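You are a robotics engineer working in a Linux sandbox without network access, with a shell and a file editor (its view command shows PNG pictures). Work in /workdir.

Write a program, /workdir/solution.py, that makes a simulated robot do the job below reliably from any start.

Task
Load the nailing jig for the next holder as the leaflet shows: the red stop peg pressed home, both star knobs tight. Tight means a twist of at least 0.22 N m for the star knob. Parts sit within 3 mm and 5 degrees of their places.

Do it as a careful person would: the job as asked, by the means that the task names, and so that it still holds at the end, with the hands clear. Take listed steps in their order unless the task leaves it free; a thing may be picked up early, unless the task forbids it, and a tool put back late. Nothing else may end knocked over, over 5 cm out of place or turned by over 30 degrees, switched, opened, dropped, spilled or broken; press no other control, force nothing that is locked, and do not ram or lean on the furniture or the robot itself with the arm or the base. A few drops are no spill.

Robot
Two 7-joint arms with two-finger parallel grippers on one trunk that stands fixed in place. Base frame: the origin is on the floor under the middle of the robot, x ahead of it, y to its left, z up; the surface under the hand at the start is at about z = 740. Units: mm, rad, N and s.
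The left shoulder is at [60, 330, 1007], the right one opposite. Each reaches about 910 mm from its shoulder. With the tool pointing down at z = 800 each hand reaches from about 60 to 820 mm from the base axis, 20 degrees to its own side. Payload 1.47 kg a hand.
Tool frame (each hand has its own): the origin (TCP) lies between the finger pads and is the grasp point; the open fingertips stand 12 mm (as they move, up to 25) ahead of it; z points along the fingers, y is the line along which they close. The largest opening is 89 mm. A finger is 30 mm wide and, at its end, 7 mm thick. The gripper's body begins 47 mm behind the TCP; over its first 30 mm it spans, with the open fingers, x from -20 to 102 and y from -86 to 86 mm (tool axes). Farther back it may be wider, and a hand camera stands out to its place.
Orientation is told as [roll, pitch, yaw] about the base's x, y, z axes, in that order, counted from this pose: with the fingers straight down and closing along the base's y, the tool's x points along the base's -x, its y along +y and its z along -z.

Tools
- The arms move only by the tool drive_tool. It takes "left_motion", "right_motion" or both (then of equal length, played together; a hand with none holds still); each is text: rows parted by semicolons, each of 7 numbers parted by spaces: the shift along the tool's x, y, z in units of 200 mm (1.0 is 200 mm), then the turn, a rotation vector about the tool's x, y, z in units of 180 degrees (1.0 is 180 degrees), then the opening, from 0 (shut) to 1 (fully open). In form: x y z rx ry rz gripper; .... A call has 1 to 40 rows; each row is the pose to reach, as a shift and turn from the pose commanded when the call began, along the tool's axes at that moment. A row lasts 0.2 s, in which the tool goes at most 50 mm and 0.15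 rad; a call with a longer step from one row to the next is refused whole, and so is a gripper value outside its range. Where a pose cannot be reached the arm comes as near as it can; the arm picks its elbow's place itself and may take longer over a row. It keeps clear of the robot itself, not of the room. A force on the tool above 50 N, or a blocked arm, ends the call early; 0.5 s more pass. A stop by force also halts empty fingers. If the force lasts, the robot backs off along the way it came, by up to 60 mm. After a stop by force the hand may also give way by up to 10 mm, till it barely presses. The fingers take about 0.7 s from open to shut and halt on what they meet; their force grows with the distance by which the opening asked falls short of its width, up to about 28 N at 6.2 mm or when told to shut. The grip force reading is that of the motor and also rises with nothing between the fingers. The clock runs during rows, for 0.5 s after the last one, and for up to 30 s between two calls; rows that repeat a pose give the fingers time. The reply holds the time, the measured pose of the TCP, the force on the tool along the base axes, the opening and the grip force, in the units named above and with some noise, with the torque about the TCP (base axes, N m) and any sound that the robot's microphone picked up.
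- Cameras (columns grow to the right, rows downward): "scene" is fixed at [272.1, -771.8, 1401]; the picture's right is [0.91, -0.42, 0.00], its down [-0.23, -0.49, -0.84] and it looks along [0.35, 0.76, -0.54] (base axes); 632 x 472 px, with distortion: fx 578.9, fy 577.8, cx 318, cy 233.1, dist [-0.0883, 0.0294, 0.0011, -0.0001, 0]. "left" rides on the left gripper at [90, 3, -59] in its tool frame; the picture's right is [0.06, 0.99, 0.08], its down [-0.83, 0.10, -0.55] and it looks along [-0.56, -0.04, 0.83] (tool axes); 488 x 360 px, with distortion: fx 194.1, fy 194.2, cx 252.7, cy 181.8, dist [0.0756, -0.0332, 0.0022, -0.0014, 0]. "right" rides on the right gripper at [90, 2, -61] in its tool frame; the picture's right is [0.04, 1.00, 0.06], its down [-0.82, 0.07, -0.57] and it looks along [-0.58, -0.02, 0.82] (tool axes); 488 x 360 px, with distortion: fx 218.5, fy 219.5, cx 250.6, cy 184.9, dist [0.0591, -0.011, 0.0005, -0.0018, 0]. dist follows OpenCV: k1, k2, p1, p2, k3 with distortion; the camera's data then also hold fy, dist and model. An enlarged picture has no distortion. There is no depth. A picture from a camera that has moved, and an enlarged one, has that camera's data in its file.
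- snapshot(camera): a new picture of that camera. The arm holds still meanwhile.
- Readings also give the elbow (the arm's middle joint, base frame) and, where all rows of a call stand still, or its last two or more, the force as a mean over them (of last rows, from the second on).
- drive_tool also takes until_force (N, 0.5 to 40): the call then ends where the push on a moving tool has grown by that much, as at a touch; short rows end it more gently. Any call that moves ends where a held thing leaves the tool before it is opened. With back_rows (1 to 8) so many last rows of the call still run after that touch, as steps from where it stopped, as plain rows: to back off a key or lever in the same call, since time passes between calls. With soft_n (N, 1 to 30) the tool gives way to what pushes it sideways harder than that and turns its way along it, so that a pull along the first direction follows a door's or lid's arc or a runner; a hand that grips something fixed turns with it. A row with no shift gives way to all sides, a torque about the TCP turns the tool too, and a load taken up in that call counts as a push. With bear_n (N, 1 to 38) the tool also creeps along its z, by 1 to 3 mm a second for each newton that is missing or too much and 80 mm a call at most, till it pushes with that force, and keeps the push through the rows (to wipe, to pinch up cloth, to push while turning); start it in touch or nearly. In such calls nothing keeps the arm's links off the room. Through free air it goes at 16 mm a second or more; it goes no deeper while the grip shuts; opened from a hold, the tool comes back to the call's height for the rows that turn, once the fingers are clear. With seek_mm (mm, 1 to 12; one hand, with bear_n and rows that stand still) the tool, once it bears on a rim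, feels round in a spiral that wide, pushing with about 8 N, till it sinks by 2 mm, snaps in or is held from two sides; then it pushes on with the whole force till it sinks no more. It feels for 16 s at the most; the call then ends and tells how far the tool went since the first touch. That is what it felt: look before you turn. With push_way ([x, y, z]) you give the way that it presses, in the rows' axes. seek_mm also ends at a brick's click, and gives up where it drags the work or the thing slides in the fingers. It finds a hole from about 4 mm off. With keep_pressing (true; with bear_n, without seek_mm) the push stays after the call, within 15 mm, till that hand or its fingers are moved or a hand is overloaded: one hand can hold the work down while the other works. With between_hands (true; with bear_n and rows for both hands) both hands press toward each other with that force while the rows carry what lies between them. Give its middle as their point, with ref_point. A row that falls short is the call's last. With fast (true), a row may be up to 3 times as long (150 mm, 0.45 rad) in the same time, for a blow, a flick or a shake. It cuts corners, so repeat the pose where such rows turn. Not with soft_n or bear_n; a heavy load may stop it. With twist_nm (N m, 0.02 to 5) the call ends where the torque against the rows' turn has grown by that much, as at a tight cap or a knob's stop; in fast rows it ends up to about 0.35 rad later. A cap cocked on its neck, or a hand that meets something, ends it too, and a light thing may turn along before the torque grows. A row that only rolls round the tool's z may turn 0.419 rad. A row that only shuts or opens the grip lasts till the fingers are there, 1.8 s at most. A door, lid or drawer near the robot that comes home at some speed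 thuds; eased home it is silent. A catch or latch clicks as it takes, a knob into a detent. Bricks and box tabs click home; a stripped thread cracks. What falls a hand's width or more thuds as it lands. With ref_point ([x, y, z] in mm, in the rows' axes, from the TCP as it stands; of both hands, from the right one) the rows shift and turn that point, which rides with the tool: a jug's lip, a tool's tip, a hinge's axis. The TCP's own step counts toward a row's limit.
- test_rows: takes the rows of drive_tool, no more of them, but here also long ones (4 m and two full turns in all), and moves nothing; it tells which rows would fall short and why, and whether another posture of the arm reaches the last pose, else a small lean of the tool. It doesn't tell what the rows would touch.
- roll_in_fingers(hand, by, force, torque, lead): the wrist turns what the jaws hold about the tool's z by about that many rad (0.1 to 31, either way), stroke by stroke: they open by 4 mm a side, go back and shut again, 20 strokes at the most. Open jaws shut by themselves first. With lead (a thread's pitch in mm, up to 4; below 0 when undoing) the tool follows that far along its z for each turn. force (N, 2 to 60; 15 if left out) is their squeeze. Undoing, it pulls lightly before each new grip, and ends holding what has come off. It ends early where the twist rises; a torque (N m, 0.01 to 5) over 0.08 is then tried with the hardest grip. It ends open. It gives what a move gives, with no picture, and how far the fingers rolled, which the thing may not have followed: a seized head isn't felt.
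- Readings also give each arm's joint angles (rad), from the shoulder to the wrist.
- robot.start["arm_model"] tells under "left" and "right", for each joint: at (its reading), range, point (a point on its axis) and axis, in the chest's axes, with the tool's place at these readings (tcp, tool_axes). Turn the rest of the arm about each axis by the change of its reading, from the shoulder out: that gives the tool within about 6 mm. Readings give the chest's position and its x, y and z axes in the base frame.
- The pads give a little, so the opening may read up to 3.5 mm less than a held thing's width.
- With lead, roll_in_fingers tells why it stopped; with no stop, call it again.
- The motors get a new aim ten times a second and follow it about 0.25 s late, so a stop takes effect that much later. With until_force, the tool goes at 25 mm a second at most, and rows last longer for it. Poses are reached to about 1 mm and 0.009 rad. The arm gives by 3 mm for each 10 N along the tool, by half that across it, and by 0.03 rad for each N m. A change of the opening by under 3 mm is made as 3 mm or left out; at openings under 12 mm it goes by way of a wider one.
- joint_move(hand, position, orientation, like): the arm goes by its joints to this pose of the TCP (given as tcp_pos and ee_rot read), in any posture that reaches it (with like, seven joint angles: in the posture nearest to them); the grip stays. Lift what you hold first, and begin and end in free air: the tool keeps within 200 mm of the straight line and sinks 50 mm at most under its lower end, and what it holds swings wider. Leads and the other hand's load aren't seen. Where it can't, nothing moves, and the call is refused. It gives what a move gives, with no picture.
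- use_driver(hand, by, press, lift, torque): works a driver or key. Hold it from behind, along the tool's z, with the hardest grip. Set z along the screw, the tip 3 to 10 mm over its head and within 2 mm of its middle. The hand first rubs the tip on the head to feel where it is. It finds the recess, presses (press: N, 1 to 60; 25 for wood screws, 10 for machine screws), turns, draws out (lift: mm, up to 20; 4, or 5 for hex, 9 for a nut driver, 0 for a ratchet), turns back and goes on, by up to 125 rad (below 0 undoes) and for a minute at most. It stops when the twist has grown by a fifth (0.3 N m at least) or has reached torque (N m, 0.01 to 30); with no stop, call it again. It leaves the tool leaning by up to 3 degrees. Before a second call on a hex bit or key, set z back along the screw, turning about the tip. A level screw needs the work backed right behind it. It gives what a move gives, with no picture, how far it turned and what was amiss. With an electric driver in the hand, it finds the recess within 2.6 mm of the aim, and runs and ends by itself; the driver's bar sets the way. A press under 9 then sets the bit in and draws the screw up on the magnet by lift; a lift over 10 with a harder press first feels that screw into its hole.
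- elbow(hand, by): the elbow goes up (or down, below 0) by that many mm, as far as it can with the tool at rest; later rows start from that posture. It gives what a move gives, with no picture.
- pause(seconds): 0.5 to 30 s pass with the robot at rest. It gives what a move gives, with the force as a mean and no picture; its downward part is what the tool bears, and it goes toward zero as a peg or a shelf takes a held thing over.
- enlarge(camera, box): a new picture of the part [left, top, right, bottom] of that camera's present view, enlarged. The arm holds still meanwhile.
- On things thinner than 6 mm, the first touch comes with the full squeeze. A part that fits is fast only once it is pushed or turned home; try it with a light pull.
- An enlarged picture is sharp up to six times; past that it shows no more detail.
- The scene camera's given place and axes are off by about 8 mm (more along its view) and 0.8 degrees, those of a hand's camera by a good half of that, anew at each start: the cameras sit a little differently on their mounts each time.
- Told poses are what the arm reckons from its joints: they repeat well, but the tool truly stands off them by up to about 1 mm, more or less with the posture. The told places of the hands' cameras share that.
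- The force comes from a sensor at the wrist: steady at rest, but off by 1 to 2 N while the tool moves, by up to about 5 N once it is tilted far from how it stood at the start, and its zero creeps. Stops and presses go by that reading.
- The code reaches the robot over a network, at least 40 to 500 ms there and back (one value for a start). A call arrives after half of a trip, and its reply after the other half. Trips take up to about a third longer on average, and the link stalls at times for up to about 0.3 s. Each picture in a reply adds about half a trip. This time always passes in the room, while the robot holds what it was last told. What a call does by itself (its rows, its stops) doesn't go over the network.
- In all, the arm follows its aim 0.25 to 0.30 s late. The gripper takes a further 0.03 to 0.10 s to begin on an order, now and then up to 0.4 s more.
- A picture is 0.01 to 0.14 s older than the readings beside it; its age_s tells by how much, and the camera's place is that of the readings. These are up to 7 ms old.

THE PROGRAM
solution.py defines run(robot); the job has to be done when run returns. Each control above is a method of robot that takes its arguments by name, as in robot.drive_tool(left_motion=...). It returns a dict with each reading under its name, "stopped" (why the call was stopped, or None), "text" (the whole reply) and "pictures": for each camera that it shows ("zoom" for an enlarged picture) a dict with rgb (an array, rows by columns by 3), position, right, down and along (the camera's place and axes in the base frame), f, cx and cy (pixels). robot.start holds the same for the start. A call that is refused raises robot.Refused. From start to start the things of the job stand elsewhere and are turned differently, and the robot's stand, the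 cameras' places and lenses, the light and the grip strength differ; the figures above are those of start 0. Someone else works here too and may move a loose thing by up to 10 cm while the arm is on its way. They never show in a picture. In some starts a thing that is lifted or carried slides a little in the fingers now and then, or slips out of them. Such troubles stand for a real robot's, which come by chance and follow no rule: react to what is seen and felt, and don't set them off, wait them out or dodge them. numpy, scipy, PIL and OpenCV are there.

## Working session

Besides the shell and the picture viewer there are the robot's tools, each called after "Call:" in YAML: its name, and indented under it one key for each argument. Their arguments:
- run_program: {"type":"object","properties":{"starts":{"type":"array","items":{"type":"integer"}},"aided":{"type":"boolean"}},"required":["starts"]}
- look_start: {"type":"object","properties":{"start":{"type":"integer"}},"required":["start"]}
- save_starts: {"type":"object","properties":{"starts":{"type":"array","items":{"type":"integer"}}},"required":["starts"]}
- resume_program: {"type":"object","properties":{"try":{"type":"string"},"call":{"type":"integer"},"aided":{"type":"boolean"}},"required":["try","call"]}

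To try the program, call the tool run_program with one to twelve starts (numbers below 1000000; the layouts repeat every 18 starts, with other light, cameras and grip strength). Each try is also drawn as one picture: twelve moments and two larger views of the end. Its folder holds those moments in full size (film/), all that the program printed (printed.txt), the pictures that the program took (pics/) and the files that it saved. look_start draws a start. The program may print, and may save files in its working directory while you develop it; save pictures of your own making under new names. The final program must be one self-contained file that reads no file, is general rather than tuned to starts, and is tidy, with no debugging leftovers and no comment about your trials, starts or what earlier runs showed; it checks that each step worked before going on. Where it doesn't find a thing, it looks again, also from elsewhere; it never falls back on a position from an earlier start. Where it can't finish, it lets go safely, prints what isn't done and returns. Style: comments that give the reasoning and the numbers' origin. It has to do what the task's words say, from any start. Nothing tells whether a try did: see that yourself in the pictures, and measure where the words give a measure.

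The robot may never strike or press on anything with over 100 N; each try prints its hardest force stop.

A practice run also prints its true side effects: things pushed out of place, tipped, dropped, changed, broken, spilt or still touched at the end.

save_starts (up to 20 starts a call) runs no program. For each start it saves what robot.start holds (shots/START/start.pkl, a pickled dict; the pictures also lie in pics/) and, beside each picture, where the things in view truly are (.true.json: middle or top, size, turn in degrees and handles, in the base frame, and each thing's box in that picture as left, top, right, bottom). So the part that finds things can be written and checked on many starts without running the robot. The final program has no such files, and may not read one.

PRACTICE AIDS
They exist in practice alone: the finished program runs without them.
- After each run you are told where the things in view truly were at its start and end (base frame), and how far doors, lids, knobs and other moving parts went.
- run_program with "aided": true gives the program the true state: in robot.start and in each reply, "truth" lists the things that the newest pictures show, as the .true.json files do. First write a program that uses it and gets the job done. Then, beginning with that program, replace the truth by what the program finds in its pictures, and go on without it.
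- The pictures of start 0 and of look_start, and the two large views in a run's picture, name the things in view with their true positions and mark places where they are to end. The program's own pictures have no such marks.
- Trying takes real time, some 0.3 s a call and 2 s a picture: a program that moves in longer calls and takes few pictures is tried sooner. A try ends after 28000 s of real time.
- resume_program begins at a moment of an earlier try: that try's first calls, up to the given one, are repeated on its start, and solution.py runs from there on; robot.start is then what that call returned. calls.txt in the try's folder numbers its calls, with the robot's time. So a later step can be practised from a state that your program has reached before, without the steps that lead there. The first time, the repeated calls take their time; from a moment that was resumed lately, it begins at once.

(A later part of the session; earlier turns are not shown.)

Call:
run_program:
  starts: [190,191,192,193,194,195,196,197,198,199,200,201]

```text
start 190: the program ran to its end; ended at 1146 s after 433 calls; force stops 0; side effects: none; picture: runs/073_start190/film.png
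truly, at the start (base frame, mm): side slat middle [610.0, 314.0, 772.0], turned -70.0 degrees; side slat middle [570.0, 299.0, 772.0], turned -70.0 degrees; tapered core middle [570.0, -253.0, 770.0], turned -66.0 degrees; face slat middle [650.0, 327.0, 789.0], turned -70.0 degrees; nail guide middle [756.0, -203.0, 756.0], turned -91.0 degrees; stop peg middle [486.0, 87.0, 797.0], turned 111.0 degrees; star knob middle [483.0, -18.0, 750.0], turned -104.0 degrees; star knob middle [548.0, -29.0, 750.0], turned -52.0 degrees; peg block middle [486.0, 87.0, 753.0], turned -60.0 degrees
truly, at the end (base frame, mm): side slat middle [618.0, 31.0, 798.0], turned -83.0 degrees; side slat middle [689.0, 34.0, 798.0], turned -93.0 degrees; tapered core middle [653.0, 31.0, 787.0], turned -88.0 degrees; face slat middle [653.0, 34.0, 833.0], turned -88.0 degrees; nail guide middle [653.0, 33.0, 850.0], turned -88.0 degrees; stop peg middle [594.0, 30.0, 793.0], turned -159.0 degrees; star knob middle [651.0, 100.0, 851.0], turned -23.0 degrees; star knob middle [656.0, -37.0, 851.0], turned 28.0 degrees; peg block middle [486.0, 87.0, 753.0], turned -60.0 degrees; slat stand middle [610.0, 313.0, 754.0], turned -70.0 degrees
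The jig is loaded.

start 191: the program ran to its end; ended at 1071 s after 461 calls; force stops 0; side effects: none; picture: runs/073_start191/film.png
truly, at the start (base frame, mm): side slat middle [596.0, 242.0, 767.0], turned 62.0 degrees; side slat middle [522.0, 283.0, 767.0], turned -118.0 degrees; tapered core middle [529.0, -230.0, 764.0], turned -102.0 degrees; face slat middle [559.0, 263.0, 783.0], turned 62.0 degrees; nail guide middle [707.0, -275.0, 750.0], turned -79.0 degrees; stop peg middle [460.0, 16.0, 790.0], turned 80.0 degrees; star knob middle [481.0, -39.0, 745.0], turned -71.0 degrees; star knob middle [449.0, -111.0, 745.0], turned -84.0 degrees; peg block middle [460.0, 16.0, 747.0], turned -84.0 degrees; slat stand middle [559.0, 263.0, 748.0], turned -118.0 degrees
truly, at the end (base frame, mm): side slat middle [624.0, -12.0, 792.0], turned -87.0 degrees; side slat middle [694.0, -14.0, 792.0], turned -96.0 degrees; tapered core middle [659.0, -13.0, 781.0], turned -92.0 degrees; face slat middle [659.0, -12.0, 826.0], turned -91.0 degrees; nail guide middle [659.0, -13.0, 843.0], turned -91.0 degrees; stop peg middle [602.0, -12.0, 787.0], turned 78.0 degrees; star knob middle [661.0, 53.0, 843.0], turned 95.0 degrees; star knob middle [658.0, -81.0, 843.0], turned 22.0 degrees; slat stand middle [558.0, 263.0, 748.0], turned -118.0 degrees; peg block middle [460.0, 16.0, 747.0], turned -84.0 degrees
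Could not seat the nail guide: it has slipped out of the fingers.
The jig is loaded.

start 192: the program ran to its end; ended at 1212 s after 424 calls; force stops 0; side effects: none; picture: runs/073_start192/film.png
truly, at the start (base frame, mm): side slat middle [609.0, 243.0, 765.0], turned -81.0 degrees; side slat middle [651.0, 249.0, 765.0], turned -81.0 degrees; tapered core middle [550.0, -304.0, 762.0], turned -54.0 degrees; face slat middle [566.0, 235.0, 782.0], turned -81.0 degrees; nail guide middle [708.0, -322.0, 748.0], turned -97.0 degrees; stop peg middle [477.0, 54.0, 789.0], turned -121.0 degrees; star knob middle [577.0, -185.0, 743.0], turned -121.0 degrees; star knob middle [480.0, -125.0, 743.0], turned -86.0 degrees; peg block middle [477.0, 54.0, 745.0], turned -89.0 degrees; slat stand middle [609.0, 242.0, 746.0], turned -81.0 degrees
truly, at the end (base frame, mm): side slat middle [616.0, -37.0, 791.0], turned -89.0 degrees; side slat middle [688.0, -43.0, 791.0], turned -99.0 degrees; tapered core middle [652.0, -40.0, 780.0], turned -94.0 degrees; face slat middle [652.0, -39.0, 826.0], turned -94.0 degrees; nail guide middle [652.0, -40.0, 843.0], turned -94.0 degrees; stop peg middle [592.0, -36.0, 786.0], turned -127.0 degrees; star knob middle [646.0, -109.0, 844.0], turned -161.0 degrees; star knob middle [656.0, 28.0, 844.0], turned -164.0 degrees; slat stand middle [608.0, 242.0, 746.0], turned -81.0 degrees; peg block middle [477.0, 54.0, 745.0], turned -89.0 degrees
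The jig is loaded.

start 193: the program ran to its end; ended at 1214 s after 445 calls; force stops 0; side effects: none; picture: runs/073_start193/film.png
truly, at the start (base frame, mm): side slat middle [644.0, 223.0, 777.0], turned -68.0 degrees; side slat middle [688.0, 240.0, 777.0], turned 112.0 degrees; tapered core middle [469.0, -276.0, 774.0], turned -111.0 degrees; face slat middle [602.0, 206.0, 795.0], turned 112.0 degrees; nail guide middle [671.0, -345.0, 759.0], turned -98.0 degrees; stop peg middle [508.0, 59.0, 803.0], turned -37.0 degrees; star knob middle [502.0, -56.0, 753.0], turned -105.0 degrees; star knob middle [467.0, -168.0, 753.0], turned -108.0 degrees; peg block middle [508.0, 59.0, 756.0], turned -96.0 degrees
truly, at the end (base frame, mm): side slat middle [702.0, -72.0, 805.0], turned -101.0 degrees; side slat middle [625.0, -64.0, 805.0], turned -92.0 degrees; tapered core middle [663.0, -68.0, 793.0], turned -96.0 degrees; face slat middle [663.0, -68.0, 842.0], turned -96.0 degrees; nail guide middle [663.0, -68.0, 861.0], turned -96.0 degrees; stop peg middle [600.0, -62.0, 799.0], turned -46.0 degrees; star knob middle [671.0, 5.0, 861.0], turned -53.0 degrees; star knob middle [655.0, -142.0, 861.0], turned -64.0 degrees; slat stand middle [645.0, 222.0, 757.0], turned -68.0 degrees; peg block middle [508.0, 59.0, 756.0], turned -96.0 degrees
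The jig is loaded.

start 194: the program ran to its end; ended at 1352 s after 509 calls; force stops 1, the hardest at 50 N; side effects: none; picture: runs/073_start194/film.png
truly, at the start (base frame, mm): side slat middle [657.0, 327.0, 779.0], turned 92.0 degrees; side slat middle [570.0, 326.0, 779.0], turned -88.0 degrees; tapered core middle [597.0, -177.0, 777.0], turned -82.0 degrees; face slat middle [613.0, 327.0, 796.0], turned 92.0 degrees; nail guide middle [760.0, -233.0, 762.0], turned -116.0 degrees; stop peg middle [532.0, 145.0, 804.0], turned -40.0 degrees; star knob middle [517.0, -16.0, 757.0], turned -78.0 degrees; star knob middle [484.0, -111.0, 757.0], turned -98.0 degrees; peg block middle [532.0, 145.0, 760.0], turned -43.0 degrees; slat stand middle [613.0, 327.0, 761.0], turned -88.0 degrees
truly, at the end (base frame, mm): side slat middle [711.0, 57.0, 805.0], turned -91.0 degrees; side slat middle [639.0, 52.0, 805.0], turned -81.0 degrees; tapered core middle [675.0, 54.0, 794.0], turned -86.0 degrees; face slat middle [675.0, 55.0, 841.0], turned -86.0 degrees; nail guide middle [674.0, 54.0, 858.0], turned -86.0 degrees; stop peg middle [615.0, 49.0, 800.0], turned 19.0 degrees; star knob middle [669.0, 122.0, 858.0], turned -149.0 degrees; star knob middle [679.0, -15.0, 858.0], turned 142.0 degrees; peg block middle [532.0, 145.0, 760.0], turned -43.0 degrees; slat stand middle [611.0, 327.0, 761.0], turned -89.0 degrees
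Could not seat the nail guide: it has slipped out of the fingers.
Could not seat the nail guide: it has slipped out of the fingers.
Could not seat the nail guide: it is no longer where it was.
The jig is loaded.

start 195: the program ran to its end; ended at 1016 s after 430 calls; force stops 0; side effects: none; picture: runs/073_start195/film.png
truly, at the start (base frame, mm): side slat middle [682.0, 247.0, 778.0], turned -111.0 degrees; side slat middle [604.0, 278.0, 778.0], turned -111.0 degrees; tapered core middle [526.0, -290.0, 776.0], turned -93.0 degrees; face slat middle [642.0, 261.0, 795.0], turned -111.0 degrees; nail guide middle [703.0, -281.0, 762.0], turned -59.0 degrees; stop peg middle [482.0, 89.0, 802.0], turned 84.0 degrees; star knob middle [500.0, -30.0, 757.0], turned -133.0 degrees; star knob middle [483.0, -99.0, 757.0], turned -98.0 degrees; peg block middle [482.0, 89.0, 759.0], turned -103.0 degrees; slat stand middle [642.0, 262.0, 760.0], turned -111.0 degrees
truly, at the end (base frame, mm): side slat middle [637.0, -29.0, 804.0], turned -88.0 degrees; side slat middle [707.0, -32.0, 804.0], turned -97.0 degrees; tapered core middle [672.0, -32.0, 793.0], turned -93.0 degrees; face slat middle [672.0, -30.0, 838.0], turned -92.0 degrees; nail guide middle [672.0, -30.0, 855.0], turned -92.0 degrees; stop peg middle [614.0, -29.0, 799.0], turned 81.0 degrees; star knob middle [675.0, 36.0, 855.0], turned -175.0 degrees; star knob middle [669.0, -98.0, 855.0], turned -171.0 degrees; peg block middle [482.0, 89.0, 759.0], turned -103.0 degrees; slat stand middle [642.0, 262.0, 760.0], turned -111.0 degrees
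The jig is loaded.

start 196: the program ran to its end; ended at 1135 s after 444 calls; force stops 0; side effects: none; picture: runs/073_start196/film.png
truly, at the start (base frame, mm): side slat middle [701.0, 253.0, 771.0], turned -118.0 degrees; side slat middle [663.0, 273.0, 771.0], turned -118.0 degrees; tapered core middle [577.0, -196.0, 769.0], turned -90.0 degrees; face slat middle [737.0, 232.0, 788.0], turned -118.0 degrees; nail guide middle [743.0, -204.0, 755.0], turned -88.0 degrees; stop peg middle [552.0, 141.0, 795.0], turned 79.0 degrees; star knob middle [533.0, 3.0, 750.0], turned -93.0 degrees; star knob middle [507.0, -108.0, 750.0], turned -124.0 degrees; peg block middle [552.0, 141.0, 752.0], turned -49.0 degrees
truly, at the end (base frame, mm): side slat middle [652.0, 7.0, 797.0], turned -84.0 degrees; side slat middle [723.0, 8.0, 797.0], turned -94.0 degrees; tapered core middle [687.0, 7.0, 786.0], turned -89.0 degrees; face slat middle [687.0, 9.0, 832.0], turned -89.0 degrees; nail guide middle [687.0, 8.0, 848.0], turned -89.0 degrees; stop peg middle [628.0, 6.0, 792.0], turned 139.0 degrees; star knob middle [686.0, 75.0, 849.0], turned -80.0 degrees; star knob middle [687.0, -61.0, 849.0], turned -84.0 degrees; peg block middle [552.0, 141.0, 752.0], turned -49.0 degrees; slat stand middle [700.0, 253.0, 753.0], turned -118.0 degrees
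The jig is loaded.

start 197: the program ran to its end; ended at 1262 s after 503 calls; force stops 0; side effects: none; picture: runs/073_start197/film.png
truly, at the start (base frame, mm): side slat middle [748.0, 257.0, 771.0], turned 75.0 degrees; side slat middle [704.0, 268.0, 771.0], turned 75.0 degrees; tapered core middle [563.0, -223.0, 769.0], turned -87.0 degrees; face slat middle [661.0, 279.0, 789.0], turned -105.0 degrees; nail guide middle [730.0, -235.0, 754.0], turned -67.0 degrees; stop peg middle [531.0, 65.0, 797.0], turned -44.0 degrees; star knob middle [507.0, 8.0, 748.0], turned -118.0 degrees; star knob middle [492.0, -73.0, 748.0], turned -142.0 degrees; peg block middle [531.0, 65.0, 751.0], turned -96.0 degrees
truly, at the end (base frame, mm): side slat middle [710.0, 4.0, 798.0], turned -95.0 degrees; side slat middle [634.0, 3.0, 798.0], turned -85.0 degrees; tapered core middle [672.0, 3.0, 787.0], turned -90.0 degrees; face slat middle [671.0, 5.0, 835.0], turned -90.0 degrees; nail guide middle [671.0, 4.0, 853.0], turned -90.0 degrees; stop peg middle [610.0, 2.0, 793.0], turned 13.0 degrees; star knob middle [672.0, 75.0, 853.0], turned 16.0 degrees; star knob middle [672.0, -69.0, 853.0], turned -47.0 degrees; peg block middle [531.0, 65.0, 751.0], turned -96.0 degrees; slat stand middle [705.0, 269.0, 752.0], turned -105.0 degrees
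Could not seat the core: it is no longer where it was.
Could not seat the right knob: it has slipped out of the fingers.
The jig is loaded.

start 198: the program ran to its end; ended at 1120 s after 486 calls; force stops 0; side effects: none; picture: runs/073_start198/film.png
truly, at the start (base frame, mm): side slat middle [616.0, 279.0, 772.0], turned -78.0 degrees; side slat middle [572.0, 270.0, 772.0], turned -78.0 degrees; tapered core middle [560.0, -251.0, 769.0], turned -83.0 degrees; face slat middle [661.0, 287.0, 790.0], turned -78.0 degrees; nail guide middle [689.0, -293.0, 754.0], turned -99.0 degrees; stop peg middle [476.0, 114.0, 797.0], turned 86.0 degrees; star knob middle [465.0, 6.0, 748.0], turned -91.0 degrees; star knob middle [467.0, -121.0, 748.0], turned -114.0 degrees; peg block middle [476.0, 114.0, 751.0], turned -60.0 degrees; slat stand middle [616.0, 278.0, 752.0], turned -78.0 degrees
truly, at the end (base frame, mm): side slat middle [615.0, -3.0, 799.0], turned -87.0 degrees; side slat middle [691.0, -5.0, 799.0], turned -96.0 degrees; tapered core middle [652.0, -5.0, 787.0], turned -92.0 degrees; face slat middle [653.0, -4.0, 836.0], turned -91.0 degrees; nail guide middle [653.0, -4.0, 854.0], turned -91.0 degrees; stop peg middle [590.0, -3.0, 793.0], turned 84.0 degrees; star knob middle [654.0, 68.0, 855.0], turned 68.0 degrees; star knob middle [650.0, -78.0, 855.0], turned -57.0 degrees; peg block middle [476.0, 114.0, 751.0], turned -60.0 degrees; slat stand middle [614.0, 278.0, 752.0], turned -79.0 degrees
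Could not seat the nail guide: it has slipped out of the fingers.
Could not seat the left knob: it has slipped out of the fingers.
The jig is loaded.

start 199: the program ran to its end; ended at 1142 s after 443 calls; force stops 0; side effects: none; picture: runs/073_start199/film.png
truly, at the start (base frame, mm): side slat middle [597.0, 304.0, 772.0], turned -70.0 degrees; side slat middle [638.0, 318.0, 772.0], turned 110.0 degrees; tapered core middle [535.0, -209.0, 769.0], turned -56.0 degrees; face slat middle [556.0, 289.0, 789.0], turned 110.0 degrees; nail guide middle [708.0, -209.0, 755.0], turned -99.0 degrees; stop peg middle [509.0, 168.0, 796.0], turned -156.0 degrees; star knob middle [491.0, -23.0, 750.0], turned -94.0 degrees; star knob middle [506.0, -111.0, 750.0], turned -90.0 degrees; peg block middle [509.0, 168.0, 752.0], turned -61.0 degrees; slat stand middle [597.0, 303.0, 753.0], turned -70.0 degrees
truly, at the end (base frame, mm): side slat middle [636.0, 30.0, 798.0], turned -84.0 degrees; side slat middle [708.0, 31.0, 798.0], turned -94.0 degrees; tapered core middle [672.0, 30.0, 787.0], turned -89.0 degrees; face slat middle [672.0, 31.0, 833.0], turned -89.0 degrees; nail guide middle [672.0, 31.0, 850.0], turned -89.0 degrees; stop peg middle [612.0, 28.0, 793.0], turned -95.0 degrees; star knob middle [670.0, 99.0, 851.0], turned -70.0 degrees; star knob middle [673.0, -40.0, 851.0], turned -3.0 degrees; peg block middle [509.0, 168.0, 752.0], turned -61.0 degrees; slat stand middle [596.0, 303.0, 753.0], turned -70.0 degrees
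Could not seat the right knob: it is no longer where it was.
The jig is loaded.

start 200: the program ran to its end; ended at 1118 s after 467 calls; force stops 0; side effects: none; picture: runs/073_start200/film.png
truly, at the start (base frame, mm): side slat middle [583.0, 296.0, 774.0], turned -87.0 degrees; side slat middle [539.0, 294.0, 774.0], turned -87.0 degrees; tapered core middle [518.0, -234.0, 771.0], turned -81.0 degrees; face slat middle [628.0, 297.0, 791.0], turned -87.0 degrees; nail guide middle [727.0, -285.0, 756.0], turned -84.0 degrees; stop peg middle [482.0, 123.0, 799.0], turned -17.0 degrees; star knob middle [482.0, -19.0, 751.0], turned -91.0 degrees; star knob middle [604.0, -230.0, 751.0], turned -105.0 degrees; peg block middle [482.0, 123.0, 753.0], turned -126.0 degrees; slat stand middle [583.0, 295.0, 754.0], turned -87.0 degrees
truly, at the end (base frame, mm): side slat middle [621.0, 10.0, 801.0], turned -85.0 degrees; side slat middle [695.0, 11.0, 801.0], turned -94.0 degrees; tapered core middle [657.0, 11.0, 789.0], turned -90.0 degrees; face slat middle [658.0, 10.0, 837.0], turned -89.0 degrees; nail guide middle [657.0, 11.0, 854.0], turned -90.0 degrees; stop peg middle [596.0, 10.0, 795.0], turned 43.0 degrees; star knob middle [656.0, 81.0, 855.0], turned 85.0 degrees; star knob middle [658.0, -61.0, 855.0], turned 71.0 degrees; peg block middle [482.0, 123.0, 753.0], turned -126.0 degrees; slat stand middle [583.0, 295.0, 754.0], turned -87.0 degrees
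Could not seat the face slat: it has slid too far to be seated in the way that was meant.
Could not seat the face slat: as it was held it could not be seated.
The jig is loaded.

start 201: the program ran to its end; ended at 1001 s after 429 calls; force stops 0; side effects: none; picture: runs/073_start201/film.png
truly, at the start (base frame, mm): side slat middle [676.0, 308.0, 765.0], turned 84.0 degrees; side slat middle [590.0, 319.0, 765.0], turned -96.0 degrees; tapered core middle [480.0, -187.0, 763.0], turned -73.0 degrees; face slat middle [633.0, 314.0, 783.0], turned 84.0 degrees; nail guide middle [719.0, -225.0, 749.0], turned -78.0 degrees; stop peg middle [533.0, 88.0, 790.0], turned -179.0 degrees; star knob middle [440.0, -23.0, 743.0], turned -46.0 degrees; star knob middle [597.0, -178.0, 743.0], turned -61.0 degrees; peg block middle [533.0, 88.0, 746.0], turned -55.0 degrees; slat stand middle [633.0, 314.0, 747.0], turned -96.0 degrees
truly, at the end (base frame, mm): side slat middle [693.0, 27.0, 792.0], turned -94.0 degrees; side slat middle [621.0, 26.0, 792.0], turned -84.0 degrees; tapered core middle [657.0, 25.0, 780.0], turned -89.0 degrees; face slat middle [657.0, 27.0, 827.0], turned -89.0 degrees; nail guide middle [656.0, 26.0, 844.0], turned -89.0 degrees; stop peg middle [597.0, 24.0, 786.0], turned 172.0 degrees; star knob middle [655.0, 95.0, 844.0], turned -46.0 degrees; star knob middle [658.0, -44.0, 844.0], turned -56.0 degrees; peg block middle [533.0, 88.0, 746.0], turned -55.0 degrees; slat stand middle [628.0, 315.0, 747.0], turned -95.0 degrees
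The jig is loaded.
```

```bash
cd /workdir && cmp solution.py dev/final_v16.py && echo same && python3 -m py_compile solution.py && wc -l solution.py && grep -nE "open\(|np\.load|pickle|imwrite|\.save\(|truth" solution.py; ls; ls -d */*073* 2>/dev/null | head -30
```

```text
same
2204 solution.py
__pycache__
dev
pics
runs
shots
solution.py
start0
runs/073_start190
runs/073_start191
runs/073_start192
runs/073_start193
runs/073_start194
runs/073_start195
runs/073_start196
runs/073_start197
runs/073_start198
runs/073_start199
runs/073_start200
runs/073_start201
```

```bash
cd /workdir && ls runs/073_start194 runs/073_start190; for s in $(seq 190 201); do echo "== $s"; cat runs/073_start$s/printed.txt | cut -c1-200 | tail -12; done
```

```text
runs/073_start190:
calls.txt
film
film.png
pics
printed.txt
solution.py

runs/073_start194:
calls.txt
film
film.png
pics
printed.txt
solution.py
== 190
The jig is loaded.
== 191
Could not seat the nail guide: it has slipped out of the fingers.
The jig is loaded.
== 192
The jig is loaded.
== 193
The jig is loaded.
== 194
Could not seat the nail guide: it has slipped out of the fingers.
Could not seat the nail guide: it has slipped out of the fingers.
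Could not seat the nail guide: it is no longer where it was.
The jig is loaded.
== 195
The jig is loaded.
== 196
The jig is loaded.
== 197
Could not seat the core: it is no longer where it was.
Could not seat the right knob: it has slipped out of the fingers.
The jig is loaded.
== 198
Could not seat the nail guide: it has slipped out of the fingers.
Could not seat the left knob: it has slipped out of the fingers.
The jig is loaded.
== 199
Could not seat the right knob: it is no longer where it was.
The jig is loaded.
== 200
Could not seat the face slat: it has slid too far to be seated in the way that was meant.
Could not seat the face slat: as it was held it could not be seated.
The jig is loaded.
== 201
The jig is loaded.
```

View /workdir/runs/073_start194/film.png

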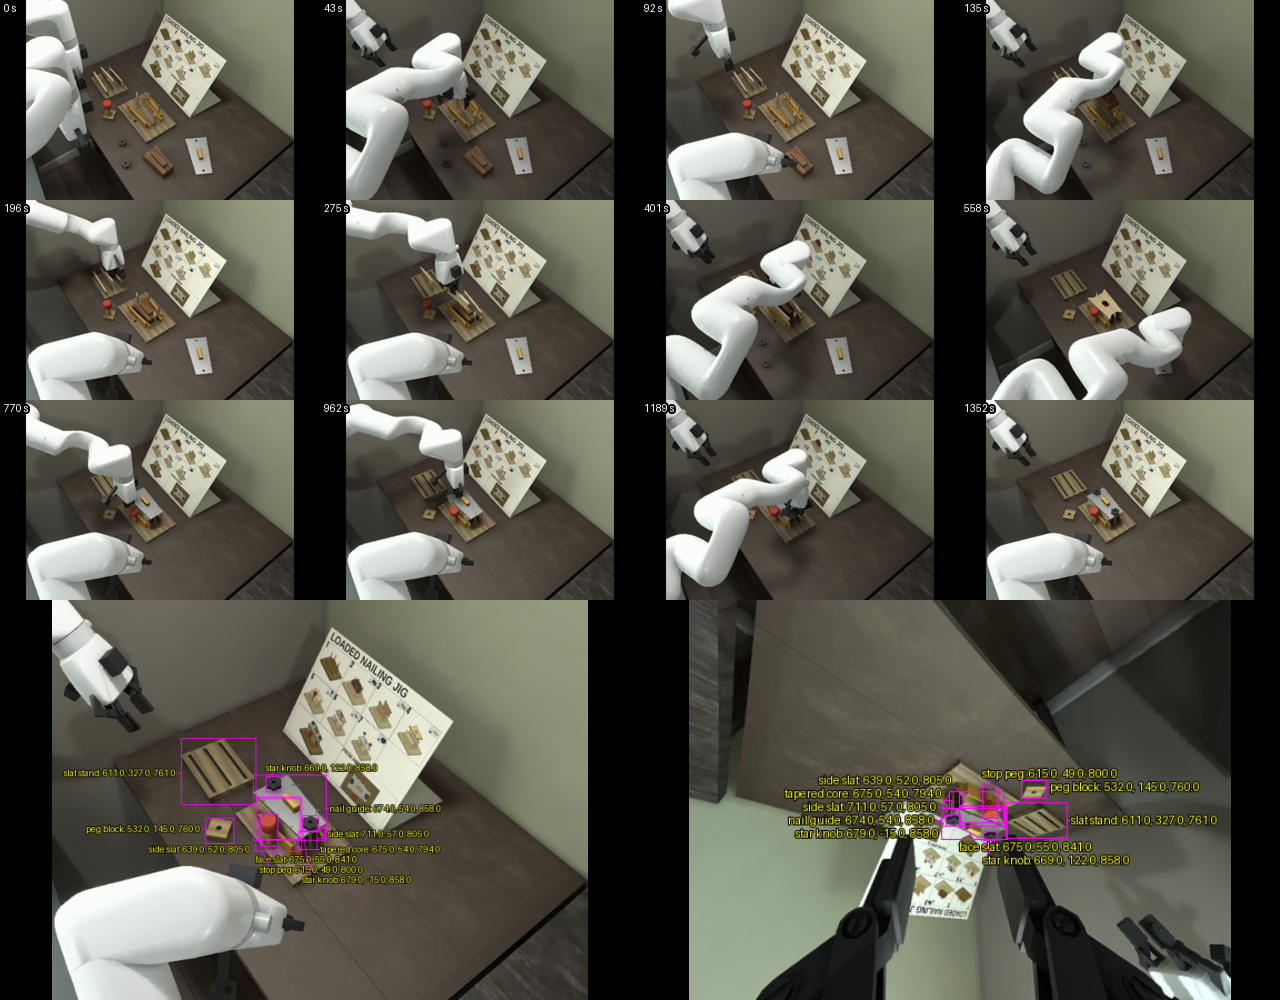

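```bash
cd /workdir && for s in $(seq 190 201); do cmp solution.py runs/073_start$s/solution.py && echo "$s same"; done
```

```text
190 same
191 same
192 same
193 same
194 same
195 same
196 same
197 same
198 same
199 same
200 same
201 same
```

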